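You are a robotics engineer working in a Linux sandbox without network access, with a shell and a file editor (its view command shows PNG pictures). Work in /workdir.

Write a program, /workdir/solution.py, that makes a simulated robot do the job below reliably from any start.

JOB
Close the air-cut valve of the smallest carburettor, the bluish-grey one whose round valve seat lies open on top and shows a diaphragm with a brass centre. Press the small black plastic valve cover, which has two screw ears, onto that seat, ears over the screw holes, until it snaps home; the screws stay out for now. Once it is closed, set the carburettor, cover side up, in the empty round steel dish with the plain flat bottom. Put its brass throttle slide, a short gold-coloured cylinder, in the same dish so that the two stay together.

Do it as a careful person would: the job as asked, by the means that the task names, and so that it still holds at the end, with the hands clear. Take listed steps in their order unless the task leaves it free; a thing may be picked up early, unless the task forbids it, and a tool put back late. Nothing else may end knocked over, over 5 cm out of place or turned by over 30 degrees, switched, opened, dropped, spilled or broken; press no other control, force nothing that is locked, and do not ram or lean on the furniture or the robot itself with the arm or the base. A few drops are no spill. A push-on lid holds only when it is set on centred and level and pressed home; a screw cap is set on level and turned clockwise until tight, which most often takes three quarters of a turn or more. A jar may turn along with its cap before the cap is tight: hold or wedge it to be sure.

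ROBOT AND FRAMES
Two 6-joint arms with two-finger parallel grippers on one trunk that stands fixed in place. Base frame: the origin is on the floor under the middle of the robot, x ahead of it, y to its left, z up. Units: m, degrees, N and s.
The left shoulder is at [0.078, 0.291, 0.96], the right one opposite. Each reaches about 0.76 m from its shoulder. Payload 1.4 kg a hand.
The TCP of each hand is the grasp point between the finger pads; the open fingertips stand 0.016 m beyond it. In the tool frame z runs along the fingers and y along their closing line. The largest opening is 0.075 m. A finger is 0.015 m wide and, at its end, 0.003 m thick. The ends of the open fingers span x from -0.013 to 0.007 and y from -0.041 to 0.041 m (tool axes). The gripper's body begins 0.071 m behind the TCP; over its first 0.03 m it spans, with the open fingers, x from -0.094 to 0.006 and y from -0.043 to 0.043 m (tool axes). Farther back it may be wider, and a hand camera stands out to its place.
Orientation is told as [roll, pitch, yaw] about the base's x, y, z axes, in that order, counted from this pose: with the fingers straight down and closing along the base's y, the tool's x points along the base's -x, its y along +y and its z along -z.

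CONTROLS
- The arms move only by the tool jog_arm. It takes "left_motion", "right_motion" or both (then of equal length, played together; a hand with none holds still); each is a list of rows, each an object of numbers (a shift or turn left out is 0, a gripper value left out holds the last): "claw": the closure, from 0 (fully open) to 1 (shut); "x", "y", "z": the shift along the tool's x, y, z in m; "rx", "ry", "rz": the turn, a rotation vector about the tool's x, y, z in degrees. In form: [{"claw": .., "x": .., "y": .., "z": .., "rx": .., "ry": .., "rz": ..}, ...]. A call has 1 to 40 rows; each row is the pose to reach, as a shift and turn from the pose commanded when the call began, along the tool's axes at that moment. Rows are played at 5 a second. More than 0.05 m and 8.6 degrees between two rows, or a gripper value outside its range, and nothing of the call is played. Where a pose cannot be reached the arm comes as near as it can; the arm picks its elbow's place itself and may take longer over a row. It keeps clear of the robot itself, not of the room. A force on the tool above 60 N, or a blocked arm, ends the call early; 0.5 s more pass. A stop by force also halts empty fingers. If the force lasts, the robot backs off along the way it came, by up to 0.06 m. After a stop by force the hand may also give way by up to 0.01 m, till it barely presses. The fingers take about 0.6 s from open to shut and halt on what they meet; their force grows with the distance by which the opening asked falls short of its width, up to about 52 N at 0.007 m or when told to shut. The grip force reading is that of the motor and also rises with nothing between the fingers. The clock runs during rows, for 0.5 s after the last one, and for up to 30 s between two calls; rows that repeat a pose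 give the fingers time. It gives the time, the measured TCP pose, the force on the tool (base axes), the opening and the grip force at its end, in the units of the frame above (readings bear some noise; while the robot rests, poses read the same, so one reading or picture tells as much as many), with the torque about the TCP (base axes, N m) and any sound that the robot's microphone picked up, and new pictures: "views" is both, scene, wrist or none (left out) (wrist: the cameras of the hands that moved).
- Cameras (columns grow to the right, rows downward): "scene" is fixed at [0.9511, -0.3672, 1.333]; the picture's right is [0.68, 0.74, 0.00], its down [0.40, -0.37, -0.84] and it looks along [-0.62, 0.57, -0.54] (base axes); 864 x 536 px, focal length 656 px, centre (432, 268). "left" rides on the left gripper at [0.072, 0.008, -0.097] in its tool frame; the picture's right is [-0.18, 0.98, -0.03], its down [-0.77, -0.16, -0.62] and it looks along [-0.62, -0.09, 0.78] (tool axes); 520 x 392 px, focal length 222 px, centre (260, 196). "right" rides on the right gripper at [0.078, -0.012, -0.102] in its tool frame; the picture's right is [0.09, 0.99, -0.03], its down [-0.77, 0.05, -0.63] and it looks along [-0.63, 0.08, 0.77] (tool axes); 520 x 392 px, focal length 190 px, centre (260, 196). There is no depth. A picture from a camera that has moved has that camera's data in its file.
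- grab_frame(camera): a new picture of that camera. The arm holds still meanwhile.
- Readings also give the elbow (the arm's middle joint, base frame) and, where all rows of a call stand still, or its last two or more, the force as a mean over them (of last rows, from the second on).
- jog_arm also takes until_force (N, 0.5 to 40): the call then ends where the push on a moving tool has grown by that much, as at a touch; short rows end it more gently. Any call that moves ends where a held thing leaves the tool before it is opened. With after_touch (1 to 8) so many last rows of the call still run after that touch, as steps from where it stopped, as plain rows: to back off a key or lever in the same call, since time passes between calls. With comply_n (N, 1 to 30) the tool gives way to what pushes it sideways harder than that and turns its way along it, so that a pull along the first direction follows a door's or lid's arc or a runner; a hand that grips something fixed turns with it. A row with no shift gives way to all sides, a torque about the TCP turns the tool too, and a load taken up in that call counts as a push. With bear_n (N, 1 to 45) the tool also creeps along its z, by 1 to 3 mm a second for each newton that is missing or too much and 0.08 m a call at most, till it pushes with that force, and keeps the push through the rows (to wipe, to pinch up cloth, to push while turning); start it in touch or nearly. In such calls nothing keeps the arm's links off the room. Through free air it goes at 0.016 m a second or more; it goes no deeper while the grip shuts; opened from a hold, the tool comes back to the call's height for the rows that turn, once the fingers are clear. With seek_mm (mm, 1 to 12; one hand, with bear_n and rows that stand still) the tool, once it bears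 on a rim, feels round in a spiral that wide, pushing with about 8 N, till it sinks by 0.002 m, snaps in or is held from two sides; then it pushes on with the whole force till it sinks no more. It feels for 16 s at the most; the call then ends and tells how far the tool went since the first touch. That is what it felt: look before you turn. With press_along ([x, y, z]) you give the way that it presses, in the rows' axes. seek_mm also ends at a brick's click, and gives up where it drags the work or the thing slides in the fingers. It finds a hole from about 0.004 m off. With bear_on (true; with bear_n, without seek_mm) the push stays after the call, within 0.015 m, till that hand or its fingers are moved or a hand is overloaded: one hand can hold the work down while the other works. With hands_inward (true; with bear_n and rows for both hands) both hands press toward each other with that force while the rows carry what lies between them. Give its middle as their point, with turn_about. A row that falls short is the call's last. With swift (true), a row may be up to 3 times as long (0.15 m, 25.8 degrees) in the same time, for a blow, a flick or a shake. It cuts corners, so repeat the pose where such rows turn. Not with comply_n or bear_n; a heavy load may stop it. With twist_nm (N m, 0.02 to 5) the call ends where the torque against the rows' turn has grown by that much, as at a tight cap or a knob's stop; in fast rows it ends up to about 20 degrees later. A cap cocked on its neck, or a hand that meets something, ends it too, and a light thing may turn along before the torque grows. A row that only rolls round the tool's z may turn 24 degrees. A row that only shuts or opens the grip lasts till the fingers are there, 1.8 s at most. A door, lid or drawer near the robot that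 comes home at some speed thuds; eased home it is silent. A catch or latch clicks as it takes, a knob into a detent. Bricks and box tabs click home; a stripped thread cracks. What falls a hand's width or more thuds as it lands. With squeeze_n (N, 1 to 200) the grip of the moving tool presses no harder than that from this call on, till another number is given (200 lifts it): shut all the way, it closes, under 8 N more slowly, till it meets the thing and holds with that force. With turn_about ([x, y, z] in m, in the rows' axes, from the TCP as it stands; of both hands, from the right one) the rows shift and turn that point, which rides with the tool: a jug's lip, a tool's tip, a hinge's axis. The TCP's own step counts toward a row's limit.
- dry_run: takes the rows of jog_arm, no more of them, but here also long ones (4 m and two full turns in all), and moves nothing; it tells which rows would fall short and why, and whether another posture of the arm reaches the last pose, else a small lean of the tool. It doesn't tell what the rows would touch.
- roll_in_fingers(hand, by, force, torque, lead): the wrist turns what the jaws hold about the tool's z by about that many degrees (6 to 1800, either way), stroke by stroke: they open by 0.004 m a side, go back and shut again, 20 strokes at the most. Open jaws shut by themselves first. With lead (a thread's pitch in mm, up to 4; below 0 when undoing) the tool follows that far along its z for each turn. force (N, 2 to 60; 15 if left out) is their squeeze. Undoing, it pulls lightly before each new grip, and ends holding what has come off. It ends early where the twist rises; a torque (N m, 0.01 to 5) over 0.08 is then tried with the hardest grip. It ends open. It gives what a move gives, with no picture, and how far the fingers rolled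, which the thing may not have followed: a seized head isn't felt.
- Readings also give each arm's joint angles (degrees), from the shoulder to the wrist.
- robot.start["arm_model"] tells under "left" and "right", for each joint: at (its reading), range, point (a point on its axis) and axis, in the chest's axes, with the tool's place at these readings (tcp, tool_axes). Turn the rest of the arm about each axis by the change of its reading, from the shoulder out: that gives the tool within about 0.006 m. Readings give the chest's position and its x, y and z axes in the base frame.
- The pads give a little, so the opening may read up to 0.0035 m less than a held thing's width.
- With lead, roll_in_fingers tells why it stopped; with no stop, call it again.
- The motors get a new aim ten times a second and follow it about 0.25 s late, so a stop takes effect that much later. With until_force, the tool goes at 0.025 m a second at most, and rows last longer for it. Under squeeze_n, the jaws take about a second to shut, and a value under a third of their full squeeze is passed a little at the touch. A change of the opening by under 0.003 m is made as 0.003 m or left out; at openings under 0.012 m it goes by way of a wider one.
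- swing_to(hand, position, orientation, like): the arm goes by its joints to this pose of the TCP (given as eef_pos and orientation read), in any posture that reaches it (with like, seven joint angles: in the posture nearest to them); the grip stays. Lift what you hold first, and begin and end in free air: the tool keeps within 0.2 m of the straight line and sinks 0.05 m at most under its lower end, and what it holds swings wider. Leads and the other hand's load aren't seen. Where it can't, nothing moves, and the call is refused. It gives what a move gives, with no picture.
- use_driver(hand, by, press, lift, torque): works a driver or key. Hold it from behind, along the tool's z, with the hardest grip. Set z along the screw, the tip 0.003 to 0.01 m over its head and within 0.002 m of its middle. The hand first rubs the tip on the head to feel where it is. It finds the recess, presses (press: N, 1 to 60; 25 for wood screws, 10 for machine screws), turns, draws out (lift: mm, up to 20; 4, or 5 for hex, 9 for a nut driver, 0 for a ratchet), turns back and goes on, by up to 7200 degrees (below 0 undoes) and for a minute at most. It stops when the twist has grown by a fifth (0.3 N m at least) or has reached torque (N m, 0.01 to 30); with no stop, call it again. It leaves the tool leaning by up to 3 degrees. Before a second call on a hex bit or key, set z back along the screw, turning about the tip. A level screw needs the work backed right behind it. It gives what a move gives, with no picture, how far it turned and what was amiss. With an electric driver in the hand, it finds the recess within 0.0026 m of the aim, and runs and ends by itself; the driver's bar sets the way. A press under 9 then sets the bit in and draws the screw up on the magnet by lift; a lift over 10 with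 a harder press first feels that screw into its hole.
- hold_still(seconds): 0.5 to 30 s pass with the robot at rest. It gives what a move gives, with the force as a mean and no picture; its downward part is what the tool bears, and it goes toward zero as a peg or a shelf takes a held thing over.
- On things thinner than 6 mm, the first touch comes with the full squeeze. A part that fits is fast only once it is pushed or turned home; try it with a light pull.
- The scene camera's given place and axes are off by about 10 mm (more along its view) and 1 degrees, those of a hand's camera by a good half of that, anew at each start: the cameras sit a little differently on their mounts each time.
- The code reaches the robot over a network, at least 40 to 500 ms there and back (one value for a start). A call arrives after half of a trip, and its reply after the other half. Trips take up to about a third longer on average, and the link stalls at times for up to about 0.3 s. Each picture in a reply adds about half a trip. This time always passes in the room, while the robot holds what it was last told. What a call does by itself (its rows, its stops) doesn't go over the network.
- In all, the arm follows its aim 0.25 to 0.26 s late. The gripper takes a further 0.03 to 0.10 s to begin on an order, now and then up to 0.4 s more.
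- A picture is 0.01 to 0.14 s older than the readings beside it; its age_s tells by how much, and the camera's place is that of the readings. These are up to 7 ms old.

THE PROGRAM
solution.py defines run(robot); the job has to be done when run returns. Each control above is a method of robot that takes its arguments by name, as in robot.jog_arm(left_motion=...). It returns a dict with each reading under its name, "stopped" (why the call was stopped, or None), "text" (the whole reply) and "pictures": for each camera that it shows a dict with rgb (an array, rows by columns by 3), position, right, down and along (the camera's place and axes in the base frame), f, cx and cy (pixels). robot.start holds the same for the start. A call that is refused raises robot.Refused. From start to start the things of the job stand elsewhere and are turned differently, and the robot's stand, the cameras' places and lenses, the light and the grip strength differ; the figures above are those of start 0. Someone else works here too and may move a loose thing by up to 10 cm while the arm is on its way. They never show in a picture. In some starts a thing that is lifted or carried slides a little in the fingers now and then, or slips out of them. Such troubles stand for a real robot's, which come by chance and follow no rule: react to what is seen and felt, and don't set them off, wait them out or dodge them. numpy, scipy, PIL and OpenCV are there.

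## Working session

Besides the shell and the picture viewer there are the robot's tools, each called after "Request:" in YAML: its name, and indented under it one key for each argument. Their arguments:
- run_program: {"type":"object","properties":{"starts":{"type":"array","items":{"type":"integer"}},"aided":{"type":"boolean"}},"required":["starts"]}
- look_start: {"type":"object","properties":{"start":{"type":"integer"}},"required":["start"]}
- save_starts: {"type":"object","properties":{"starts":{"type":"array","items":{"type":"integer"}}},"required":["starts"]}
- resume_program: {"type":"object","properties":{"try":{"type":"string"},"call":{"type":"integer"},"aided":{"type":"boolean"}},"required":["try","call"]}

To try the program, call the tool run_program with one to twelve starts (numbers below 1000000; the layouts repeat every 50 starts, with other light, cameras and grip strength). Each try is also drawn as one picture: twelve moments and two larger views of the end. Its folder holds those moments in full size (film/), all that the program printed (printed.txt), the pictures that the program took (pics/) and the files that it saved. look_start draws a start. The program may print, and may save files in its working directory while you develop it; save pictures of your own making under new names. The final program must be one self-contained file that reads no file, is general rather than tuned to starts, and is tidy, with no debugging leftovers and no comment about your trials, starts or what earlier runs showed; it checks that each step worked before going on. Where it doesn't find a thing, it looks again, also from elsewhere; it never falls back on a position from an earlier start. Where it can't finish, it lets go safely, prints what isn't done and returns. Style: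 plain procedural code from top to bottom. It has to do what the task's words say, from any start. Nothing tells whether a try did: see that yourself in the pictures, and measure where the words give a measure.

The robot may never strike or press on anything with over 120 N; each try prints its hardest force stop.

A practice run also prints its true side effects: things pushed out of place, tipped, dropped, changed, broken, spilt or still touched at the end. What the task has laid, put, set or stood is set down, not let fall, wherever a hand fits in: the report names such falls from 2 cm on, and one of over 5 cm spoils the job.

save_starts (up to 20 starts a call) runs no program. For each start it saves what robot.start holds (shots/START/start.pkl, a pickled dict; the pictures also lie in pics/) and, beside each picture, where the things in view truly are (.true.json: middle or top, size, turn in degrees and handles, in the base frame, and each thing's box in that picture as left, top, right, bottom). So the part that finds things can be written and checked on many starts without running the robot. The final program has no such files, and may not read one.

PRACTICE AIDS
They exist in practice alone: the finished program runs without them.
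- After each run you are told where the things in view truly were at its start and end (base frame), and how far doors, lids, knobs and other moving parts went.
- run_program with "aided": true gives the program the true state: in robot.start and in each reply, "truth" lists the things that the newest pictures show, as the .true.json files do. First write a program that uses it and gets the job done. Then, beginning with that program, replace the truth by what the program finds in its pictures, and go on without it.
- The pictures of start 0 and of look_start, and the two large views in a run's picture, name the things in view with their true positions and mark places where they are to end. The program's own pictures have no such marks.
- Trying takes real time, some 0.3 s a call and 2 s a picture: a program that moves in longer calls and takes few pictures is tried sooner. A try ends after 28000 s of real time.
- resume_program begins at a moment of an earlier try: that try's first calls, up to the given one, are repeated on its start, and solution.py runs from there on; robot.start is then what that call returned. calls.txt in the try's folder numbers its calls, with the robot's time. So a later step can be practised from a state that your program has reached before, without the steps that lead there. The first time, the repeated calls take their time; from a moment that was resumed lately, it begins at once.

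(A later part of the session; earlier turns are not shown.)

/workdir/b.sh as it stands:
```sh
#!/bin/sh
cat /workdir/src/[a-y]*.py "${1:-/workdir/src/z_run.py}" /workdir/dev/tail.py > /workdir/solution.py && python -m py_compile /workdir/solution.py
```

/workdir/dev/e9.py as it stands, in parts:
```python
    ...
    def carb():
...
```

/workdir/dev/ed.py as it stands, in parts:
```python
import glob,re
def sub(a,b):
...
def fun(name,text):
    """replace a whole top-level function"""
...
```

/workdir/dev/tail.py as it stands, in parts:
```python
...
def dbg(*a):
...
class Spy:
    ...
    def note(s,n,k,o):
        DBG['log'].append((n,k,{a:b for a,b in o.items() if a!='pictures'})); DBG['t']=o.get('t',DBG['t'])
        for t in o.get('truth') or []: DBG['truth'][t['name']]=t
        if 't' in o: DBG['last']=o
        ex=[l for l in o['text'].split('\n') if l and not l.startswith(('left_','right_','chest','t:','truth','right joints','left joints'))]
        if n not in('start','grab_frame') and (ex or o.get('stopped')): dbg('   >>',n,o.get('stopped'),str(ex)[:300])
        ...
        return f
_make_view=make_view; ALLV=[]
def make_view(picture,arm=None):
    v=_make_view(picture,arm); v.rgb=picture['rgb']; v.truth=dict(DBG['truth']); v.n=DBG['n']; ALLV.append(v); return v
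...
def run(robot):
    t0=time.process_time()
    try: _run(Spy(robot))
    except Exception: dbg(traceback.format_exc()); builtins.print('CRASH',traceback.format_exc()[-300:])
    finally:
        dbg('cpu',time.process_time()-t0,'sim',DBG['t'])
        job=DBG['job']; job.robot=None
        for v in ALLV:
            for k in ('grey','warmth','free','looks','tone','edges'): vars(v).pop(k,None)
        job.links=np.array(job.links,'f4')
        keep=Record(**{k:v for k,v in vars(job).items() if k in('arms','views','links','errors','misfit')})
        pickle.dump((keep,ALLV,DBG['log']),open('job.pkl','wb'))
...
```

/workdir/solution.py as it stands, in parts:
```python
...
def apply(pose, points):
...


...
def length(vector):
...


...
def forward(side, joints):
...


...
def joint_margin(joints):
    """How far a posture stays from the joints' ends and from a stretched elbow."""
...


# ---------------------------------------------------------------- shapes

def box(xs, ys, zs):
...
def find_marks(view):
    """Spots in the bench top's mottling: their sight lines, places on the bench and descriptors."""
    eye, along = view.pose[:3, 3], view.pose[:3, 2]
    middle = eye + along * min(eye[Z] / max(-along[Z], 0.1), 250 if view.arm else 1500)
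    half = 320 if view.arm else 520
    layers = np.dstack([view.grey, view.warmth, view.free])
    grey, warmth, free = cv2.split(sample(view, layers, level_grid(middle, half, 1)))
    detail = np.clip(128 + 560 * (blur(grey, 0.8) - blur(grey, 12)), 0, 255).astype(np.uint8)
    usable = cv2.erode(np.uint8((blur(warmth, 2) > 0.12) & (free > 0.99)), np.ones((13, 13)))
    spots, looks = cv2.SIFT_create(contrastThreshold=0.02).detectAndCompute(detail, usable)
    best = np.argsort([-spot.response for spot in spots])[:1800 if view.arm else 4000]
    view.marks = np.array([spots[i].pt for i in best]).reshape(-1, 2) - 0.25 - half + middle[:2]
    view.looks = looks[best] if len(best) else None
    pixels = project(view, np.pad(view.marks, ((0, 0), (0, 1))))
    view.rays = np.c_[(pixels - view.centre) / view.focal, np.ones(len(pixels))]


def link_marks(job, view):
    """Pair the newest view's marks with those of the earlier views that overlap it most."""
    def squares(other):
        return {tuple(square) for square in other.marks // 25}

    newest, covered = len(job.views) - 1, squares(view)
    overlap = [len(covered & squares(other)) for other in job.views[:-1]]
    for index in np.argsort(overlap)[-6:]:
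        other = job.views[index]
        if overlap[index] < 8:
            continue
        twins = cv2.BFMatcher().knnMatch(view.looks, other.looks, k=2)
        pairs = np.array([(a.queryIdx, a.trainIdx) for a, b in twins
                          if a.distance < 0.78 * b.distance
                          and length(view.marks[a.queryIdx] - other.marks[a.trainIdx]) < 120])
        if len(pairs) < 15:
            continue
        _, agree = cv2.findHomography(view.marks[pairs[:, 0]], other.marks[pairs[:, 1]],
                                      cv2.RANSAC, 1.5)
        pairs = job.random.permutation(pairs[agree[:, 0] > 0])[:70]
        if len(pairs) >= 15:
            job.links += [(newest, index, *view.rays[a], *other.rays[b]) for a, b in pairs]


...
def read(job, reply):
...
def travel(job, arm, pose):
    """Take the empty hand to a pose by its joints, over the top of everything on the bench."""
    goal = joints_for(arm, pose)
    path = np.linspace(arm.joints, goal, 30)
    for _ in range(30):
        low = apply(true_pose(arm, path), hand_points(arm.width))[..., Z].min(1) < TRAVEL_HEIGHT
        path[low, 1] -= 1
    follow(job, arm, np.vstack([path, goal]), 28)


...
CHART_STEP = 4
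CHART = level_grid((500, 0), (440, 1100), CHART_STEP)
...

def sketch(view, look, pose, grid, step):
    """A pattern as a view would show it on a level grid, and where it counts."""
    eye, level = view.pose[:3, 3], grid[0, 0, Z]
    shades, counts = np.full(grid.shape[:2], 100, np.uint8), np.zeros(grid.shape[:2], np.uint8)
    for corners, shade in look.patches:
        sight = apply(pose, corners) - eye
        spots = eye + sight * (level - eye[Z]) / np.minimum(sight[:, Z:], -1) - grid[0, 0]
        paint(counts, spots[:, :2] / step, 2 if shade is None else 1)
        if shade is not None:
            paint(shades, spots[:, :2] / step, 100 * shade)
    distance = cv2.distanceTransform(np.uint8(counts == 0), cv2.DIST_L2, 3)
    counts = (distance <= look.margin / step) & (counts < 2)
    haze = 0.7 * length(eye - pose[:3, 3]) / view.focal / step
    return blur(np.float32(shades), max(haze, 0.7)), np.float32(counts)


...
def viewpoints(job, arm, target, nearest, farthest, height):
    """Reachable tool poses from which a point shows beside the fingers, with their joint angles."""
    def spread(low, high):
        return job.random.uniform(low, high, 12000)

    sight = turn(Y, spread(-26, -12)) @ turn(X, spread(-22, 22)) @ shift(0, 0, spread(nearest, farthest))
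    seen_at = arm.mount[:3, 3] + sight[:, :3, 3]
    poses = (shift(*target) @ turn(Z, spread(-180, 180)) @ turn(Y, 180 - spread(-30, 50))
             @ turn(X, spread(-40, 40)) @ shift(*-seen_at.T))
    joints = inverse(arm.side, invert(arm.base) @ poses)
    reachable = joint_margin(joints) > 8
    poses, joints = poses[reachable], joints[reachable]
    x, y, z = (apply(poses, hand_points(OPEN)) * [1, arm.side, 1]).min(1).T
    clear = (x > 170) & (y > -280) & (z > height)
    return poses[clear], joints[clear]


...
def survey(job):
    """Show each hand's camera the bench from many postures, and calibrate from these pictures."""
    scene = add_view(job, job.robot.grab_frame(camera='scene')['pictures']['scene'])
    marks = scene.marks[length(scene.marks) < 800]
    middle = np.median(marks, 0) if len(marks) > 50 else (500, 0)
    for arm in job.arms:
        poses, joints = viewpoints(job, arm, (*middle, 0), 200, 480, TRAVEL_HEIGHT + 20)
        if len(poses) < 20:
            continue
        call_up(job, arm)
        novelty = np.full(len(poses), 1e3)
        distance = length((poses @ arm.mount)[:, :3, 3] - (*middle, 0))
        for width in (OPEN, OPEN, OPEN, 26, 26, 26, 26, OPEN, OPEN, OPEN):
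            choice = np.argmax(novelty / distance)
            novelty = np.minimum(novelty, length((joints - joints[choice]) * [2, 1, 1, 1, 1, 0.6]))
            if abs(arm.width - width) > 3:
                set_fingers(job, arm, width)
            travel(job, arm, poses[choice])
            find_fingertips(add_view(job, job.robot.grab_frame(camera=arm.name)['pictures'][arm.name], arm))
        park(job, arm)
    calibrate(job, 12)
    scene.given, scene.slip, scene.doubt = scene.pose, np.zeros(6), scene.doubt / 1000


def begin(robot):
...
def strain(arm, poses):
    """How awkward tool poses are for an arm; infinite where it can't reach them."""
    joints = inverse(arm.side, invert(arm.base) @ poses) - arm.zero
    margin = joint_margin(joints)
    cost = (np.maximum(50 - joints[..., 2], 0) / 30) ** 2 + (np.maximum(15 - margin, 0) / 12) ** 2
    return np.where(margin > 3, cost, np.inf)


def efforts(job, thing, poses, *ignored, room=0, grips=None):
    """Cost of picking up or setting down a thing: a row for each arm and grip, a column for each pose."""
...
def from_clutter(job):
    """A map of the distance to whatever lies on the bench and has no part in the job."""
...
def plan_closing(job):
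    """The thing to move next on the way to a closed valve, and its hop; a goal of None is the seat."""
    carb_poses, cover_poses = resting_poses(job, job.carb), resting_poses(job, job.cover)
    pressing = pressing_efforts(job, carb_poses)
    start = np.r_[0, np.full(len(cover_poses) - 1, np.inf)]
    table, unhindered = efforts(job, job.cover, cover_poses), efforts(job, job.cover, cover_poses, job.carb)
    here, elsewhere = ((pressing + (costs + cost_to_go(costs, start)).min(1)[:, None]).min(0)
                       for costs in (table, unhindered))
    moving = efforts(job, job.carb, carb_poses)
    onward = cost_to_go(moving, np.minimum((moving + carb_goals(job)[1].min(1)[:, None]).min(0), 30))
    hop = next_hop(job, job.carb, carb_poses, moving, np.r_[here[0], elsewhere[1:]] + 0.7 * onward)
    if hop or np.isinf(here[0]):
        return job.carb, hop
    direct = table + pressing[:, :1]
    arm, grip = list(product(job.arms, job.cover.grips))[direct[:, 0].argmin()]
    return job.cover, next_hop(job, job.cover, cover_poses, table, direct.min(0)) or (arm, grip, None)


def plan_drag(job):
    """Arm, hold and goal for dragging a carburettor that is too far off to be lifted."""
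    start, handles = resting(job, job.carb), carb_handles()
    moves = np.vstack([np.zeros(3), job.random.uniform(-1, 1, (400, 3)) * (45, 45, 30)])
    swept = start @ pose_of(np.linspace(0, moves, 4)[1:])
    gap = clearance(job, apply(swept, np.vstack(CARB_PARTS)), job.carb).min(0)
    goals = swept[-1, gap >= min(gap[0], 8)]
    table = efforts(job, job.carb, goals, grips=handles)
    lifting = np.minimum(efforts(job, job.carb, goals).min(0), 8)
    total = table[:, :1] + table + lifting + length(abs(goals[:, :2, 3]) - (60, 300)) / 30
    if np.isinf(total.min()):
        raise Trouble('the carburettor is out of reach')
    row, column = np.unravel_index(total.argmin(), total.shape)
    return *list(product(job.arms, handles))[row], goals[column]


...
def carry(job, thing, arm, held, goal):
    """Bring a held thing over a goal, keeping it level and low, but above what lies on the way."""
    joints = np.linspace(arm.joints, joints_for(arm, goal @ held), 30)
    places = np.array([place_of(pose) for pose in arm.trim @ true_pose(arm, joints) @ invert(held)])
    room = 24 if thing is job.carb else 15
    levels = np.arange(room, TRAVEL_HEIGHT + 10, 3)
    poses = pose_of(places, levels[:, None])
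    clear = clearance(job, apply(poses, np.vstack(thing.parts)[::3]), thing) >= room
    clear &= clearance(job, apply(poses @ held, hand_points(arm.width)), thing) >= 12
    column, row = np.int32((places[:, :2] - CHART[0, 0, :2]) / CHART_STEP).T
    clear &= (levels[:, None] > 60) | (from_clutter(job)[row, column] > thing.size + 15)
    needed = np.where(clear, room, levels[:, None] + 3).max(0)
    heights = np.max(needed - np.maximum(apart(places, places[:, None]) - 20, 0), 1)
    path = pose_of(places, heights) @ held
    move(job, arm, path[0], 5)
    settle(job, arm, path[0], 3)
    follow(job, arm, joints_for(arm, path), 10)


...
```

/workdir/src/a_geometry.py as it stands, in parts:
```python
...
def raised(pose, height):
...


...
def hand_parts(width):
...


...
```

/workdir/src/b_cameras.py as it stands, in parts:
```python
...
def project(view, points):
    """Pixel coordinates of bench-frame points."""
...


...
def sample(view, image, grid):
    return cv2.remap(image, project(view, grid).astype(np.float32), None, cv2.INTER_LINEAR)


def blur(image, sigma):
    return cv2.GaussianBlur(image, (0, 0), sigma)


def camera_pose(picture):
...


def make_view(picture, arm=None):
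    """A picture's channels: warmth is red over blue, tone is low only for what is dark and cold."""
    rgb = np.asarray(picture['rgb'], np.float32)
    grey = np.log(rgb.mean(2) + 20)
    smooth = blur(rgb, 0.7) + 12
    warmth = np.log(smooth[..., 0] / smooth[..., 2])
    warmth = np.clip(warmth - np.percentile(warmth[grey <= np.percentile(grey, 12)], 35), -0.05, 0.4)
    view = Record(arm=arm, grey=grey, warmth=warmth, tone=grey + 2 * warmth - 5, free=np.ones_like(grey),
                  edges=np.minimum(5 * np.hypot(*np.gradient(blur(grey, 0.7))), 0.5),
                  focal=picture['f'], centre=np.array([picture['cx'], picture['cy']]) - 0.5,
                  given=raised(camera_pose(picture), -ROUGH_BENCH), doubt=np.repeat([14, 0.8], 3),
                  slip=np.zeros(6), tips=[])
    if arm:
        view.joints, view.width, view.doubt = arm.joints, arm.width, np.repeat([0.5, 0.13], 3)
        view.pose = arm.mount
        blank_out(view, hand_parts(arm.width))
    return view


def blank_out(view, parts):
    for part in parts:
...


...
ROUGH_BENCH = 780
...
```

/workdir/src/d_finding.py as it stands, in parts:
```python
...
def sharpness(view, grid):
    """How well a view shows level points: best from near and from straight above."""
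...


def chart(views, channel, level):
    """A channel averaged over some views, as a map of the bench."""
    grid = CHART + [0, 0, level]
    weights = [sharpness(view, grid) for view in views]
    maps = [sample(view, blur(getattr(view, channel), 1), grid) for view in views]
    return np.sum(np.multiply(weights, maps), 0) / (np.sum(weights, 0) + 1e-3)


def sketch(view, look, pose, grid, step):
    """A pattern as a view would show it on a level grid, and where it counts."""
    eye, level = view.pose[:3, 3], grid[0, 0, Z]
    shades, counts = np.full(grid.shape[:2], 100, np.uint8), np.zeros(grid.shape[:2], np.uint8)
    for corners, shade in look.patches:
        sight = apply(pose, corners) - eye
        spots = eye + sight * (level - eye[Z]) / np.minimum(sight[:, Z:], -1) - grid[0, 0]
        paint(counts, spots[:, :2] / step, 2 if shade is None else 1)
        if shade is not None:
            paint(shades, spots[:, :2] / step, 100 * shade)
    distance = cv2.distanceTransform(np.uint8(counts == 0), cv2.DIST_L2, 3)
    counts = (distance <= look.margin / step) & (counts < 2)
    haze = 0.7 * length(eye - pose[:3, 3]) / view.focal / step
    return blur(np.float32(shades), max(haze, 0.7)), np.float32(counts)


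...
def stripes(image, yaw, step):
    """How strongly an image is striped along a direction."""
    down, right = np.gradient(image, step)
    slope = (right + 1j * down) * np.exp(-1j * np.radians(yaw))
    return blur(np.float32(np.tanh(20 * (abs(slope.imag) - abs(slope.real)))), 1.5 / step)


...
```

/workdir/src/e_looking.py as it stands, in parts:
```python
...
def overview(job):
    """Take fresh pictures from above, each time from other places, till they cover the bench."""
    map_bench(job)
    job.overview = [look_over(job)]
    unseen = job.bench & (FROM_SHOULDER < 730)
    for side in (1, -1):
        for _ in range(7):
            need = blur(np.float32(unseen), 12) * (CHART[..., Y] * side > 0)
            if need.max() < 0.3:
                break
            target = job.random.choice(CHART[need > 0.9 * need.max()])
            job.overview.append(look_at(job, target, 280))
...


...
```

```bash
cd /workdir && cat > tmp/e.py <<'E'
import sys; sys.path.insert(0,'dev')
from ed import *
sub("""    scene.given, scene.slip, scene.doubt = scene.pose, np.zeros(6), scene.doubt / 1000
""","""    scene.given, scene.slip, scene.doubt = scene.pose, np.zeros(6), scene.doubt / 1000
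    job.surveyed = True
""")
sub('''# ---------------------------------------------------------------- shapes
''','''def body_margin(side, joints):
    """How far the hand's camera and rail stay out of the zone round the cross-bar and arm bases."""
    corners = np.array([(85, 0, -120), (-20, 90, -70), (-20, -90, -70)])
    x, y, z = np.moveaxis(apply(forward(side, joints), corners), -1, 0)
    from_bar = length(np.maximum(np.stack([x - 150, abs(y) - 480, z - 850], -1), 0))
    return np.minimum(from_bar, np.hypot(x - 60, abs(y) - 300) - 30).min(-1) - 31


# ---------------------------------------------------------------- shapes
''')
sub("""    margin = joint_margin(joints)
    cost = (np.maximum(50""","""    margin = np.minimum(joint_margin(joints), body_margin(arm.side, joints))
    cost = (np.maximum(50""")
sub("""        path[low, 1] -= 1
""","""        path[low | (body_margin(arm.side, path) < 0), 1] -= 1
""")
sub("""    reachable = joint_margin(joints) > 8
""","""    reachable = np.minimum(joint_margin(joints), body_margin(arm.side, joints)) > 8
""")
sub("""    table, unhindered = efforts(job, job.cover, cover_poses), efforts(job, job.cover, cover_poses, job.carb)
""","""    table = efforts(job, job.cover, cover_poses)
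    unhindered = efforts(job, job.cover, cover_poses, job.carb)
    if np.isinf(unhindered[:, 0].min()):
        return job.cover, None
""")
sub("""    goals = swept[-1, gap >= min(gap[0], 8)]
""","""    ends = cell(swept[-1, :, :3, 3])
    gap = np.minimum(gap, np.minimum(job.from_edge, from_clutter(job))[ends] - job.carb.size)
    goals = swept[-1, gap >= min(gap[0], 8)]
""")
sub("""    column, row = np.int32((places[:, :2] - CHART[0, 0, :2]) / CHART_STEP).T
    clear &= (levels[:, None] > 60) | (from_clutter(job)[row, column] > thing.size + 15)
""","""    clear &= (levels[:, None] > 60) | (from_clutter(job)[cell(places)] > thing.size + 15)
""")
sub('''def sketch(view''','''def cell(places):
    """The rows and columns of some places in such a map."""
    return tuple(np.int32((places[:, :2] - CHART[0, 0, :2]) / CHART_STEP).T[::-1])


def sketch(view''')
sub("view.looks = looks[best] if len(best) else None","view.looks = np.uint8(looks[best]) if len(best) else None")
sub("knnMatch(view.looks, other.looks, k=2)","knnMatch(np.float32(view.looks), np.float32(other.looks), k=2)")
E
python tmp/e.py && python - <<'E'
s=open('/workdir/dev/tail.py').read()
s=s.replace("'right joints','left joints'))]","'right joints','left joints','stops so far'))]")
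s=s.replace("dbg('cpu',time.process_time()-t0,'sim',DBG['t'])","import resource; dbg('cpu %d'%(time.process_time()-t0),'sim %d'%DBG['t'],'MB',resource.getrusage(0).ru_maxrss//1024)")
open('/workdir/dev/tail.py','w').write(s)
E
./b.sh; grep -c . solution.py; grep -h "stops so far" runs/024*/out.txt | head -2; timeout 500 python tmp/p1.py 019_start6 019_start22 019_start26 019_start2 019_start12 2>&1 | tail; ls runs | grep 019 | tr '\n' ' '
```

```text
1233
368    >> jog_arm stopped in row 1 (right hand): the force on the tool passed its limit at 60 N (the readings are from after the stop); the commanded pose is now the measured one ['stops so far: 1, the hardest at 60 N', 'stopped in row 1 (right hand): the force on the tool passed its limit at 60 N (the readings are from after the stop); the commanded pose is now the measured one']
369    >> jog_arm None ['stops so far: 1, the hardest at 60 N']
Traceback (most recent call last):
  File "/workdir/tmp/p1.py", line 23, in <module>
    job=loadjob(r); job.overview=[v for v in job.all if hasattr(v,'tag')] if r[:3]=='019' else job.views; map_bench(job); job.things=make_things(); job.dish,job.carb,job.cover,job.slide=job.things
  File "<string>", line 32, in loadjob
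FileNotFoundError: [Errno 2] No such file or directory: '/workdir/runs/019_start6/job.pkl'
019_start0 019_start11 019_start12 019_start15 019_start16 019_start17 019_start18 019_start19 019_start3 019_start9 
```

Request:
run_program:
  starts: [37,6,34,22,26,29,9,39]
  aided: true

```text
start 37: the simulator could not run this start; take another

start 6: the program ran to its end; ended at 832 s after 249 calls; force stops 0; side effects: none; picture: runs/026_start6/film.png
truly, at the start (base frame, m): small carburettor middle [0.436, 0.029, 0.794], turned 14.0 degrees; steel parts dish middle [0.419, 0.306, 0.791], turned -114.0 degrees; brass throttle slide middle [0.35, 0.171, 0.779], turned -39.0 degrees; valve diaphragm middle [0.459, 0.002, 0.815]; wire brush middle [0.558, 0.435, 0.79], turned -89.0 degrees; black valve cover middle [0.434, -0.123, 0.775], turned -102.0 degrees; long paper towel middle [0.641, -0.455, 0.772], its own corners [[0.55, -0.375, 0.771], [0.533, -0.473, 0.771], [0.733, -0.492, 0.773], [0.667, -0.393, 0.773]], 100% lying open
truly, at the end (base frame, m): small carburettor middle [0.431, 0.314, 0.808], turned 19.0 degrees; steel parts dish middle [0.419, 0.306, 0.791], turned -114.0 degrees; brass throttle slide middle [0.375, 0.304, 0.793], turned 96.0 degrees; black valve cover middle [0.456, 0.29, 0.835], turned 19.0 degrees; wire brush middle [0.558, 0.435, 0.79], turned -89.0 degrees
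Done

start 34: the simulator could not run this start; take another

start 22: the simulator could not run this start; take another

start 26: the program ran to its end; ended at 822 s after 252 calls; force stops 0; side effects: none; picture: runs/026_start26/film.png
truly, at the start (base frame, m): small carburettor middle [0.43, -0.023, 0.8], turned 54.0 degrees; steel parts dish middle [0.471, 0.17, 0.797], turned 114.0 degrees; brass throttle slide middle [0.212, 0.089, 0.785], turned -93.0 degrees; black valve cover middle [0.378, -0.128, 0.781], turned -105.0 degrees; valve diaphragm middle [0.465, -0.029, 0.821]; wire brush middle [0.501, 0.429, 0.796], turned -88.0 degrees
truly, at the end (base frame, m): small carburettor middle [0.488, 0.173, 0.814], turned -1.0 degrees; steel parts dish middle [0.471, 0.17, 0.797], turned 114.0 degrees; brass throttle slide middle [0.444, 0.146, 0.799], turned 134.0 degrees; wire brush middle [0.501, 0.429, 0.796], turned -88.0 degrees; long paper towel middle [0.563, -0.472, 0.778], its own corners [[0.478, -0.386, 0.777], [0.454, -0.483, 0.777], [0.652, -0.516, 0.779], [0.593, -0.413, 0.779]], 100% lying open; creased paper towel middle [0.562, -0.536, 0.778], its own corners [[0.509, -0.474, 0.777], [0.52, -0.588, 0.777], [0.637, -0.596, 0.777], [0.636, -0.514, 0.777]], 100% lying open
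truly, parts that move: choke lever turns from 0 (shut) to 50 (open) degrees: 0 at the start, 0 to 0 on the way, 0 at the end
Done

start 29: the program ran to its end; ended at 1019 s after 311 calls; force stops 0; side effects: none; picture: runs/026_start29/film.png
truly, at the start (base frame, m): small carburettor middle [0.754, 0.092, 0.805], turned 82.0 degrees; steel parts dish middle [0.602, 0.243, 0.803], turned -70.0 degrees; brass throttle slide middle [0.542, 0.039, 0.79], turned 114.0 degrees
truly, at the end (base frame, m): small carburettor middle [0.615, 0.252, 0.819], turned 21.0 degrees; steel parts dish middle [0.602, 0.243, 0.803], turned -70.0 degrees; brass throttle slide middle [0.557, 0.248, 0.804], turned -99.0 degrees
Done

start 9: the program did not end by itself; ended at 664 s after 209 calls; force stops 0; side effects: valve cover is still touched; picture: runs/026_start9/film.png
truly, at the start (base frame, m): small carburettor middle [0.624, -0.059, 0.809], turned -50.0 degrees; steel parts dish middle [0.743, 0.161, 0.806], turned 17.0 degrees; brass throttle slide middle [0.502, 0.028, 0.794], turned 76.0 degrees; valve diaphragm middle [0.61, -0.092, 0.83]
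truly, at the end (base frame, m): small carburettor middle [0.529, 0.18, 0.809], turned -54.0 degrees; steel parts dish middle [0.743, 0.161, 0.806], turned 17.0 degrees; brass throttle slide middle [0.502, 0.028, 0.794], turned 76.0 degrees; black valve cover middle [0.508, -0.042, 0.809], turned -133.0 degrees
Setback: the carburettor may have been moved

start 39: the program ran to its end; ended at 922 s after 282 calls; force stops 0; side effects: none; picture: runs/026_start39/film.png
truly, at the start (base frame, m): small carburettor middle [0.638, -0.117, 0.81], turned -68.0 degrees; steel parts dish middle [0.621, 0.148, 0.808], turned 130.0 degrees; brass throttle slide middle [0.517, -0.074, 0.795], turned 19.0 degrees; valve diaphragm middle [0.614, -0.144, 0.831]
truly, at the end (base frame, m): small carburettor middle [0.635, 0.154, 0.824], turned 20.0 degrees; steel parts dish middle [0.619, 0.148, 0.808], turned 131.0 degrees; brass throttle slide middle [0.579, 0.134, 0.809], turned -70.0 degrees
Done
```

```bash
cd /workdir; free -m; ls runs | grep 026; tail -qn1 runs/026*/out.txt; cat runs/026_start9/out.txt; cat runs/026_start9/printed.txt; ls runs/026_start9 runs/026_start37; ps aux --sort=-rss | head -8
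```

```text
               total        used        free      shared  buff/cache   available
Mem:            3984         345        3576          13         289        3638
Swap:              0           0           0
026_start22
026_start26
026_start29
026_start34
026_start37
026_start39
026_start6
026_start9
229 inspect dish 0.70 (331 241 0) moved 0.5
252 cpu 226 sim 822 MB 657
311 cpu 243 sim 1019 MB 744
240 inspect dish 0.71 (668 99 0) moved 0.3
238 overview
282 cpu 205 sim 921 MB 697
249 cpu 240 sim 832 MB 658
207  held (0.0 0.1 -1.0 0.2 -0.0 -0.1) w23.6 bend51
55 overview
85 inspect dish 0.62 (747 160 0) moved 1.2
89 inspect ettor 0.75 (628 -59 -49) moved 0.3
95 inspect cover 0.74 (701 -178 -86) moved 6.1
99 inspect cover 0.55 (506 25 138) moved 1.0
105 inspect cover 0.49 (807 514 -13) moved 2.6
109 inspect slide 0.63 (507 26 -103) moved 1.4
109 PICK ettor left w34 h0 l52
113  confirm ettor 0.40 (7.8 -9.0 -5.4) 0.15 (-2.0 3.9 -0.6) D 0.21/89 0.47/2 jump (-0.1 0.5 0.4) n276
113 !! TROUBLE pick the carburettor may have been moved
120 inspect dish 0.65 (747 160 0) moved 0.8
127 inspect ettor 0.76 (628 -58 -49) moved 0.5
131 inspect cover 0.88 (706 -181 -85) moved 5.8
135 inspect slide 0.68 (506 27 -102) moved 1.3
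135 PICK ettor left w34 h0 l45
141  confirm ettor 0.49 (4.9 -1.9 -8.6) 0.17 (-2.1 4.4 -4.9) D 0.21/131 0.43/3 jump (0.2 -0.4 0.8) n229
147  held (-0.0 0.0 1.3 0.1 -0.1 -0.1) w33.8 bend46
152  set_down (536.0 180.0 -54.1) z0 from z22 load3.6 w33.8
156  let_go w33.8 (-1.6 -2.5 -3.3 -0.2 0.3 -0.4)
163 inspect ettor 0.80 (534 179 -54) moved 1.8
163 PICK cover right w25 h116 l52
169  confirm cover 0.76 (-3.8 -4.6 0.0) 0.00 (-9.3 -9.3 -20.0) D 0.28/33 0.68/0 jump (1.6 0.2 -1.0) n0
174  held (0.3 -0.7 -0.0 0.1 0.2 -0.0) w23.6 bend35
179  set_down (516.0 -44.0 -132.5) z0 from z43 load0.0 w23.6
182  let_go w23.6 (0.6 -1.0 0.0 0.1 0.3 -0.0)
191 inspect ettor 0.80 (534 179 -54) moved 0.2
195 inspect cover 0.90 (511 -42 -133) moved 4.4
195 PICK cover left w25 h116 l30
199  confirm cover 0.87 (-0.6 0.2 0.0) 0.00 (-9.3 -9.3 -20.0) D 0.41/0 0.54/0 jump (0.5 0.0 0.6) n346
207  held (0.0 0.1 -1.0 0.2 -0.0 -0.1) w23.6 bend51
Setback: the carburettor may have been moved
runs/026_start37:
out.txt
pics
printed.txt
solution.py

runs/026_start9:
calls.txt
film
film.png
out.txt
pics
printed.txt
solution.py
USER       PID %CPU %MEM    VSZ   RSS TTY      STAT START   TIME COMMAND
root         1  0.4  0.3  65664 13780 ?        S<Ll 10:50   2:32 /process_api --firecracker-init --addr 0.0.0.0:2024 --max-ws-buffer-size 32768 --block-local-connections --log-vsock-port 5002 --control-vsock-port 5001 --listen-vsock-port 2024 --tcp-readiness-only --auth-required
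agent     8720  0.0  0.1   7112  4232 ?        R    20:16   0:00 ps aux --sort=-rss
agent     8709  0.0  0.0   6032  3268 ?        S    20:16   0:00 bash /dev/fd/3
agent      451  0.0  0.0   6032  3240 ?        Ss   10:50   0:00 bash /dev/fd/3
agent     8721  0.0  0.0   7696  3240 ?        S    20:16   0:00 head -8
agent     8710  0.0  0.0   5772  2844 ?        S    20:16   0:00 bash /dev/fd/3
```

```bash
cd /workdir && cat runs/026_start37/out.txt; echo; cat runs/026_start34/out.txt; ls runs/026_start9/pics | grep png | tr '\n' ' '; grep -n "\.grey\|\.warmth\|\.tone\|\.edges\|\.free\|getattr" src/*.py
```

```text
58 overview
86 inspect dish 0.66 (522 333 0) moved 0.7
90 inspect ettor 0.76 (700 90 -8) moved 0.1
96 inspect cover 0.89 (633 -56 -84) moved 0.4
100 inspect slide 0.74 (489 159 1) moved 1.0
100 PICK ettor left w34 h0 l52
106  confirm ettor 0.31 (4.6 9.0 -20.0) 0.75 (0.1 -0.1 -0.1) D 0.03/92 0.63/2 jump (0.6 0.3 0.6) n325
111  held (-0.5 -0.0 0.1 -0.1 -0.3 0.0) w33.8 bend52
117  set_down (484.0 -88.0 -17.3) z0 from z25 load3.7 w33.8
122  let_go w33.8 (-0.5 0.5 -0.3 0.4 0.1 -0.1)
129 inspect ettor 0.74 (484 -88 -17) moved 0.3
129 PICK cover right w25 h136 l46
135  confirm cover 0.85 (-0.3 -0.8 -0.9) 0.87 (-0.1 -0.4 -0.3) D 0.30/5 0.65/1 jump (0.1 0.1 0.1) n170
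142  let_go w0.0 
145 !! TROUBLE pick the fingers missed the valve cover
152 inspect dish 0.70 (522 332 0) moved 0.8
158 inspect ettor 0.76 (484 -88 -16) moved 0.1
162 inspect cover 0.85 (658 -29 -76) moved 36.8
166 inspect slide 0.72 (489 159 0) moved 0.2
166 PICK cover right w25 h116 l52
172  confirm cover 0.86 (0.4 1.1 -7.8) 0.87 (0.2 0.6 -7.6) D 0.30/6 0.65/0 jump (0.2 1.1 1.2) n227
177  let_go w0.0 
180 !! TROUBLE pick the fingers missed the valve cover
180  let_go w41.2 
190 inspect dish 0.69 (521 333 0) moved 1.4
194 inspect ettor 0.76 (484 -87 -16) moved 0.3
200 inspect cover 0.91 (673 -14 -91) moved 21.9
204 inspect slide 0.76 (489 159 1) moved 0.3
204 PICK cover right w25 h136 l52
208  confirm cover 0.86 (0.7 0.4 -0.9) 0.86 (0.2 0.0 -0.0) D 0.27/4 0.65/2 jump (-3.0 -2.4 1.8) n265
213  let_go w0.0 
216 !! TROUBLE pick the fingers missed the valve cover
216  let_go w40.9 
226 inspect dish 0.66 (522 333 0) moved 0.8
232 inspect ettor 0.75 (484 -88 -16) moved 0.2
238 inspect cover 0.27 (651 -11 26) moved 22.6
238 overview

55 overview
85 inspect dish 0.72 (668 99 0) moved 0.3
91 inspect ettor 0.67 (631 -98 -14) moved 0.2
95 inspect cover 0.91 (631 -241 -98) moved 0.1
100 inspect slide 0.72 (532 3 105) moved 0.8
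100 PICK ettor right w34 h0 l45
104  confirm ettor 0.60 (-1.7 0.2 -0.2) 0.74 (0.0 -0.1 -0.1) D 0.43/1 0.76/0 jump (-0.3 0.4 0.2) n270
111  held (-0.9 0.0 -0.4 -0.1 0.2 0.1) w33.6 bend61
116  set_down (496.0 -160.0 -28.9) z0 from z22 load3.5 w33.6
119  let_go w33.6 (-2.1 0.3 -2.0 0.0 0.2 0.0)
126 inspect ettor 0.73 (495 -158 -28) moved 1.6
126 PICK cover right w25 h116 l39
130  confirm cover 0.88 (-1.0 -0.5 0.4) 0.91 (0.1 -0.0 0.0) D 0.36/2 0.76/0 jump (0.3 -0.2 0.3) n98
140  held (-0.0 0.1 0.4 0.3 0.1 -0.0) w24.1 bend61
147  set_down (536.0 -264.0 -39.3) z0 from z12 load0.0 w24.1
150  let_go w24.1 (0.9 -0.3 -0.2 0.2 -0.3 0.2)
157 inspect ettor 0.66 (495 -158 -28) moved 0.3
161 inspect cover 0.92 (536 -264 -39) moved 0.8
161 PICK cover right w24 h-64 l0
165  confirm cover 0.92 (0.2 0.5 0.4) 0.75 (-0.1 -0.4 -1.2) D 0.00/172 0.76/0 jump (0.0 0.0 0.0) n0
172  held (0.1 -0.1 -0.1 0.1 -0.2 0.1) w24.4 bend54
177  in hand 0.72 (-0.5 -0.5 -0.0 -0.0 -0.0 0.0) w24.4
180  confirm ettor 0.66 (-0.1 0.3 -0.1) 0.40 (-0.6 -0.1 1.2) D 0.00/170 0.76/0 jump (0.0 0.0 0.0) n0
187    >> jog_arm None ['heard: snap']
187   press 1.5 (-0.4 -0.3 0.0 -0.1 0.0 0.2) bend63 True
188   press 4 (-0.3 -0.8 -0.4 -0.1 0.0 0.1) bend63 True
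189  let_go w24.4 
198 inspect dish 0.72 (668 99 0) moved 0.4
204 inspect ettor* 0.73 (495 -158 -28) moved 0.6
204 PICK ettor left w34 h0 l52
210  confirm ettor 0.52 (9.0 -4.1 -4.8) 0.71 (-0.3 0.1 1.3) D 0.30/3 0.76/0 jump (-0.0 -0.4 -0.4) n414
220  held (-0.1 -0.2 -0.2 -0.2 -0.2 -0.2) w33.6 bend69
226  confirm dish 0.49 (-0.5 -0.2 0.0) 0.55 (0.8 -0.6 0.0) D 0.49/0 0.55/0 jump (-0.9 -0.1 -0.9) n202
226  set_down (681.0 92.3 -40.0) z14 from z63 load3.8 w33.6
233  let_go w33.6 (-1.9 -0.7 -0.7 -0.1 0.5 0.1)
240 inspect dish 0.71 (668 99 0) moved 0.3
000_left.png 000_right.png 000_scene.png 009_scene.png 012_left.png 015_left.png 017_left.png 022_left.png 025_left.png 028_left.png 031_left.png 035_left.png 038_left.png 040_left.png 046_right.png 049_right.png 052_right.png 056_right.png 059_right.png 061_right.png 064_right.png 068_right.png 070_right.png 073_right.png 077_scene.png 079_left.png 083_left.png 086_left.png 088_left.png 091_left.png 096_right.png 098_right.png 100_right.png 103_right.png 105_right.png 110_left.png 113_left.png 115_left.png 118_left.png 123_right.png 126_right.png 128_right.png 130_right.png 135_left.png 138_left.png 140_left.png 143_left.png 146_left.png 147_scene.png 152_left.png 155_left.png 158_left.png 163_right.png 165_right.png 167_right.png 170_right.png 172_right.png 178_left.png 179_scene.png 189_left.png 190_scene.png 199_left.png 202_left.png 207_right.png 208_scene.png 217_right.png 218_scene.png 228_left.png 231_left.png 233_left.png 235_left.png 238_left.png 239_scene.png src/b_cameras.py:58:        paint(view.free, project(view, part), 0)
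src/b_cameras.py:59:    view.free = cv2.erode(view.free, np.ones((3, 3)))
src/b_cameras.py:90:        patch = cv2.getRectSubPix(view.grey, (2 * (half + reach) + 1,) * 2, pixel)
src/b_cameras.py:114:    layers = np.dstack([view.grey, view.warmth, view.free])
src/d_finding.py:158:    return sample(view, view.free, grid) * (view.focal / length(sight)) ** 2 * steepness ** 3
src/d_finding.py:165:    maps = [sample(view, blur(getattr(view, channel), 1), grid) for view in views]
src/d_finding.py:223:            image = sample(view, blur(getattr(view, look.channel), 0.4 * pixels), outer)
src/d_finding.py:224:            free = np.floor(sample(view, view.free, outer))
```

```bash
cd /workdir && cat > tmp/e.py <<'E'
import sys; sys.path.insert(0,'dev')
from ed import *
fun('make_view','''
def make_view(picture, arm=None):
    """A picture's channels: warmth is red over blue, tone is low only for what is dark and cold."""
    rgb = np.asarray(picture['rgb'], np.float32)
    grey = np.log(rgb.mean(2) + 20) - 5
    smooth = blur(rgb, 0.7) + 12
    warmth = np.log(smooth[..., 0] / smooth[..., 2])
    warmth -= np.percentile(warmth[grey <= np.percentile(grey, 12)], 35)
    warmth = np.clip(warmth, -0.05, 0.4)
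    edges = np.minimum(5 * np.hypot(*np.gradient(blur(grey, 0.7))), 0.5)
    view = Record(arm=arm, free=np.ones(grey.shape, np.uint8), slip=np.zeros(6), tips=[],
                  focal=picture['f'], centre=np.array([picture['cx'], picture['cy']]) - 0.5,
                  given=raised(camera_pose(picture), -ROUGH_BENCH), doubt=np.repeat([14, 0.8], 3))
    view.grey, view.warmth, view.tone, view.edges = np.float16([grey, warmth, grey + 2 * warmth, edges])
    if arm:
        view.joints, view.width, view.doubt = arm.joints, arm.width, np.repeat([0.5, 0.13], 3)
        view.pose = arm.mount
        blank_out(view, hand_parts(arm.width))
    return view
''')
sub("cv2.getRectSubPix(view.grey,","cv2.getRectSubPix(np.float32(view.grey),")
sub("""    return cv2.remap(image, project(view, grid).astype(np.float32), None, cv2.INTER_LINEAR)""","""    return cv2.remap(np.float32(image), np.float32(project(view, grid)), None, cv2.INTER_LINEAR)""")
sub("cv2.GaussianBlur(image, (0, 0), sigma)","cv2.GaussianBlur(np.float32(image), (0, 0), sigma)")
sub("blur(np.float32(shades), ","blur(shades, ")
sub("blur(np.float32(np.tanh(20 * (abs(slope.imag) - abs(slope.real)))), 1.5 / step)","blur(np.tanh(20 * (abs(slope.imag) - abs(slope.real))), 1.5 / step)")
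sub("blur(np.float32(unseen), 12)","blur(unseen, 12)")
fun('chart','''
def chart(views, channel, level):
    """A channel averaged over some views, as a map of the bench."""
    grid, total, weights = CHART + [0, 0, level], 0, 1e-3
    for view in views:
        weight = sharpness(view, grid)
        total += weight * sample(view, blur(getattr(view, channel), 1), grid)
        weights += weight
    return total / weights
''')
E
python tmp/e.py; sed -i 's/^def make_view(picture,arm=None):/def make_view(picture,arm=None):\n    for w in [w for w in ALLV[2:] if not w.arm and not any(w is u for u in DBG["job"].overview+[u for t in DBG["job"].things for u in getattr(t,"views",[])])][:-3]:\n        for k in ("grey","warmth","free","tone","edges"):\n            if not any(w is u for u in DBG["job"].views): vars(w).pop(k,None)/' dev/tail.py; ./b.sh; ls runs/024_start37; grep -n -B3 -A3 "missed" runs/024_start37/out.txt | head -30
```

```text
calls.txt
film
film.png
out.txt
pics
printed.txt
solution.py
12-184 PICK cover right w25 h136 l46
13-188  confirm cover 0.85 (0.2 -0.6 -0.5) 0.87 (0.3 -0.1 0.4) D 0.23/1 0.61/2 jump (-4.4 -2.6 1.4) n222
14-196  let_go w0.0 
15:199 !! TROUBLE pick the fingers missed the valve cover
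16-255 inspect dish 0.64 (473 316 0) moved 2.0
17-259 inspect ettor 0.73 (502 -111 -21) moved 1.0
18-265 inspect cover 0.71 (658 -28 -74) moved 38.4
--
20-271 PICK cover right w25 h136 l52
21-277  confirm cover 0.86 (2.6 4.7 -13.1) 0.87 (0.7 3.7 -12.7) D 0.18/3 0.61/2 jump (-3.3 -2.3 0.0) n190
22-282  let_go w8.4 
23:285 !! TROUBLE pick the fingers missed the valve cover
24-285  let_go w41.5 
25-345 inspect dish 0.64 (473 316 0) moved 0.1
26-349 inspect ettor 0.72 (502 -112 -21) moved 0.5
--
33-369    >> jog_arm None ['stops so far: 1, the hardest at 60 N']
34-370    >> jog_arm None ['stops so far: 1, the hardest at 60 N']
35-371    >> jog_arm None ['stops so far: 1, the hardest at 60 N']
36:371 !! TROUBLE pick the fingers missed the valve cover
37-372    >> jog_arm None ['stops so far: 1, the hardest at 60 N']
38-373    >> swing_to None ['stops so far: 1, the hardest at 60 N']
39-374    >> jog_arm None ['stops so far: 1, the hardest at 60 N']
```

Request:
run_program:
  starts: [37,9,22,2,27,28]
  aided: true

```text
start 37: the program ran to its end; ended at 815 s after 280 calls; force stops 0; side effects: none; picture: runs/027_start37/film.png
truly, at the start (base frame, m): small carburettor middle [0.713, 0.096, 0.806], turned -9.0 degrees; steel parts dish middle [0.534, 0.335, 0.803], turned 26.0 degrees; brass throttle slide middle [0.502, 0.163, 0.791], turned 2.0 degrees; black valve cover middle [0.649, -0.051, 0.787], turned -84.0 degrees
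truly, at the end (base frame, m): small carburettor middle [0.546, 0.342, 0.82], turned 21.0 degrees; steel parts dish middle [0.534, 0.335, 0.803], turned 26.0 degrees; brass throttle slide middle [0.493, 0.321, 0.805], turned -69.0 degrees; black valve cover middle [0.572, 0.319, 0.847], turned 23.0 degrees; valve diaphragm middle [0.573, 0.319, 0.841]
truly, parts that move: parts scale tare button slides from 0 (shut) to 2 (open) mm: -0 at the start, -0 to -0 on the way, -0 at the end
Done

start 9: the program ran to its end; ended at 902 s after 300 calls; force stops 0; side effects: none; picture: runs/027_start9/film.png
truly, at the start (base frame, m): small carburettor middle [0.624, -0.059, 0.809], turned -50.0 degrees; steel parts dish middle [0.743, 0.161, 0.806], turned 17.0 degrees; brass throttle slide middle [0.502, 0.028, 0.794], turned 76.0 degrees; valve diaphragm middle [0.61, -0.092, 0.83]
truly, at the end (base frame, m): small carburettor middle [0.756, 0.154, 0.823], turned -20.0 degrees; steel parts dish middle [0.742, 0.161, 0.806], turned 15.0 degrees; brass throttle slide middle [0.718, 0.192, 0.808], turned -174.0 degrees
Setback: the carburettor may have been moved
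Done

start 22: the program ran to its end; ended at 880 s after 294 calls; force stops 0; side effects: none; picture: runs/027_start22/film.png
truly, at the start (base frame, m): small carburettor middle [0.433, 0.065, 0.794], turned 30.0 degrees; steel parts dish middle [0.326, 0.241, 0.791], turned 43.0 degrees; brass throttle slide middle [0.191, 0.078, 0.779], turned -88.0 degrees; valve diaphragm middle [0.463, 0.045, 0.815]; wire brush middle [0.48, 0.522, 0.791], turned -61.0 degrees; long paper towel middle [0.626, -0.415, 0.772], its own corners [[0.531, -0.341, 0.771], [0.52, -0.44, 0.771], [0.721, -0.446, 0.773], [0.648, -0.352, 0.773]], 100% lying open; black valve cover middle [0.395, -0.088, 0.775], turned -87.0 degrees; creased paper towel middle [0.634, -0.478, 0.772], its own corners [[0.573, -0.424, 0.771], [0.6, -0.535, 0.771], [0.716, -0.527, 0.771], [0.704, -0.447, 0.772]], 100% lying open; flat paper towel middle [0.673, -0.363, 0.771], its own corners [[0.595, -0.268, 0.771], [0.57, -0.452, 0.771], [0.744, -0.439, 0.779], [0.78, -0.289, 0.771]], 100% lying open; paper offcut middle [0.643, 0.058, 0.787], its own corners [[0.618, 0.113, 0.781], [0.621, 0.012, 0.771], [0.65, 0.018, 0.785], [0.684, 0.092, 0.811]], 100% lying open
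truly, at the end (base frame, m): small carburettor middle [0.33, 0.228, 0.808], turned -80.0 degrees; steel parts dish middle [0.325, 0.242, 0.791], turned 42.0 degrees; brass throttle slide middle [0.318, 0.279, 0.793], turned 12.0 degrees; black valve cover middle [0.302, 0.207, 0.835], turned -79.0 degrees; valve diaphragm middle [0.301, 0.207, 0.829]; wire brush middle [0.48, 0.522, 0.791], turned -61.0 degrees
truly, parts that move: throttle drum turns from 0 (shut) to 75 (open) degrees: -0 at the start, -0 to -0 on the way, -0 at the end; spray bottle trigger turns from 0 (shut) to 20 (open) degrees: -0 at the start, -0 to -0 on the way, -0 at the end; parts scale tare button slides from 0 (shut) to 2 (open) mm: -0 at the start, -0 to -0 on the way, -0 at the end
Setback: the throttle slide may have been moved
Setback: a pose was out of reach
Done

start 2: the program ran to its end; ended at 653 s after 218 calls; force stops 0; side effects: none; picture: runs/027_start2/film.png
truly, at the start (base frame, m): small carburettor middle [0.416, -0.3, 0.803], turned -21.0 degrees; steel parts dish middle [0.489, -0.051, 0.801], turned 5.0 degrees; brass throttle slide middle [0.327, -0.136, 0.788], turned 8.0 degrees; valve diaphragm middle [0.419, -0.336, 0.824]; black valve cover middle [0.231, -0.418, 0.784], turned -141.0 degrees; paper offcut middle [0.522, -0.494, 0.798], its own corners [[0.526, -0.433, 0.791], [0.482, -0.524, 0.78], [0.51, -0.532, 0.796], [0.573, -0.483, 0.824]], 100% lying open; clutch pulley middle [0.599, -0.494, 0.801], turned -131.0 degrees
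truly, at the end (base frame, m): small carburettor middle [0.508, -0.046, 0.817], turned -1.0 degrees; steel parts dish middle [0.489, -0.051, 0.801], turned 5.0 degrees; brass throttle slide middle [0.452, -0.084, 0.802], turned -45.0 degrees; paper offcut middle [0.522, -0.494, 0.798], its own corners [[0.526, -0.433, 0.791], [0.482, -0.524, 0.78], [0.51, -0.532, 0.796], [0.573, -0.483, 0.824]], 100% lying open; clutch pulley middle [0.599, -0.494, 0.801], turned -131.0 degrees; flat paper towel middle [0.262, -0.814, 0.78], its own corners [[0.267, -0.691, 0.78], [0.126, -0.812, 0.78], [0.264, -0.918, 0.789], [0.391, -0.83, 0.78]], 100% lying open; long paper towel middle [0.192, -0.821, 0.781], its own corners [[0.17, -0.703, 0.78], [0.096, -0.769, 0.78], [0.242, -0.908, 0.782], [0.251, -0.789, 0.782]], 100% lying open
truly, parts that move: choke lever turns from 0 (shut) to 50 (open) degrees: 0 at the start, 0 to 0 on the way, 0 at the end; throttle drum turns from 0 (shut) to 75 (open) degrees: -0 at the start, -0 to -0 on the way, -0 at the end
Done

start 27: the program ran to its end; ended at 1235 s after 454 calls; force stops 0; side effects: none; picture: runs/027_start27/film.png
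truly, at the start (base frame, m): small carburettor middle [0.534, -0.025, 0.795], turned 158.0 degrees; steel parts dish middle [0.614, 0.138, 0.792], turned 62.0 degrees; brass throttle slide middle [0.476, 0.028, 0.78], turned 131.0 degrees; valve diaphragm middle [0.53, 0.011, 0.816]; black valve cover middle [0.55, -0.18, 0.776], turned -90.0 degrees
truly, at the end (base frame, m): small carburettor middle [0.623, 0.127, 0.809], turned -62.0 degrees; steel parts dish middle [0.614, 0.138, 0.792], turned 62.0 degrees; brass throttle slide middle [0.602, 0.184, 0.794], turned -166.0 degrees; wire brush middle [0.623, 0.409, 0.791], turned -127.0 degrees
truly, parts that move: dark starter shaft turns from 0 (shut) to 360 (open) degrees: -0 at the start, -0 to -0 on the way, -0 at the end
Setback: the valve cover didn't snap home
Done

start 28: the program ran to its end; ended at 1354 s after 491 calls; force stops 0; side effects: none; picture: runs/027_start28/film.png
truly, at the start (base frame, m): small carburettor middle [0.549, 0.097, 0.813], turned 91.0 degrees; steel parts dish middle [0.397, 0.257, 0.81], turned 72.0 degrees; brass throttle slide middle [0.403, 0.041, 0.798], turned 9.0 degrees; black valve cover middle [0.434, -0.121, 0.793], turned -107.0 degrees; valve diaphragm middle [0.581, 0.114, 0.834]; wire brush middle [0.569, 0.447, 0.809], turned -79.0 degrees
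truly, at the end (base frame, m): small carburettor middle [0.354, 0.177, 0.827], turned -99.0 degrees; steel parts dish middle [0.356, 0.19, 0.81], turned 77.0 degrees; brass throttle slide middle [0.369, 0.218, 0.811], turned 156.0 degrees; black valve cover middle [0.32, 0.165, 0.854], turned -100.0 degrees; valve diaphragm middle [0.321, 0.163, 0.848]
truly, parts that move: shaft of the bright starter in the tray turns from 0 (shut) to 360 (open) degrees: -0 at the start, -0 to -0 on the way, -0 at the end
Setback: the dish has been moved
Setback: the carburettor may have been moved
Done
```

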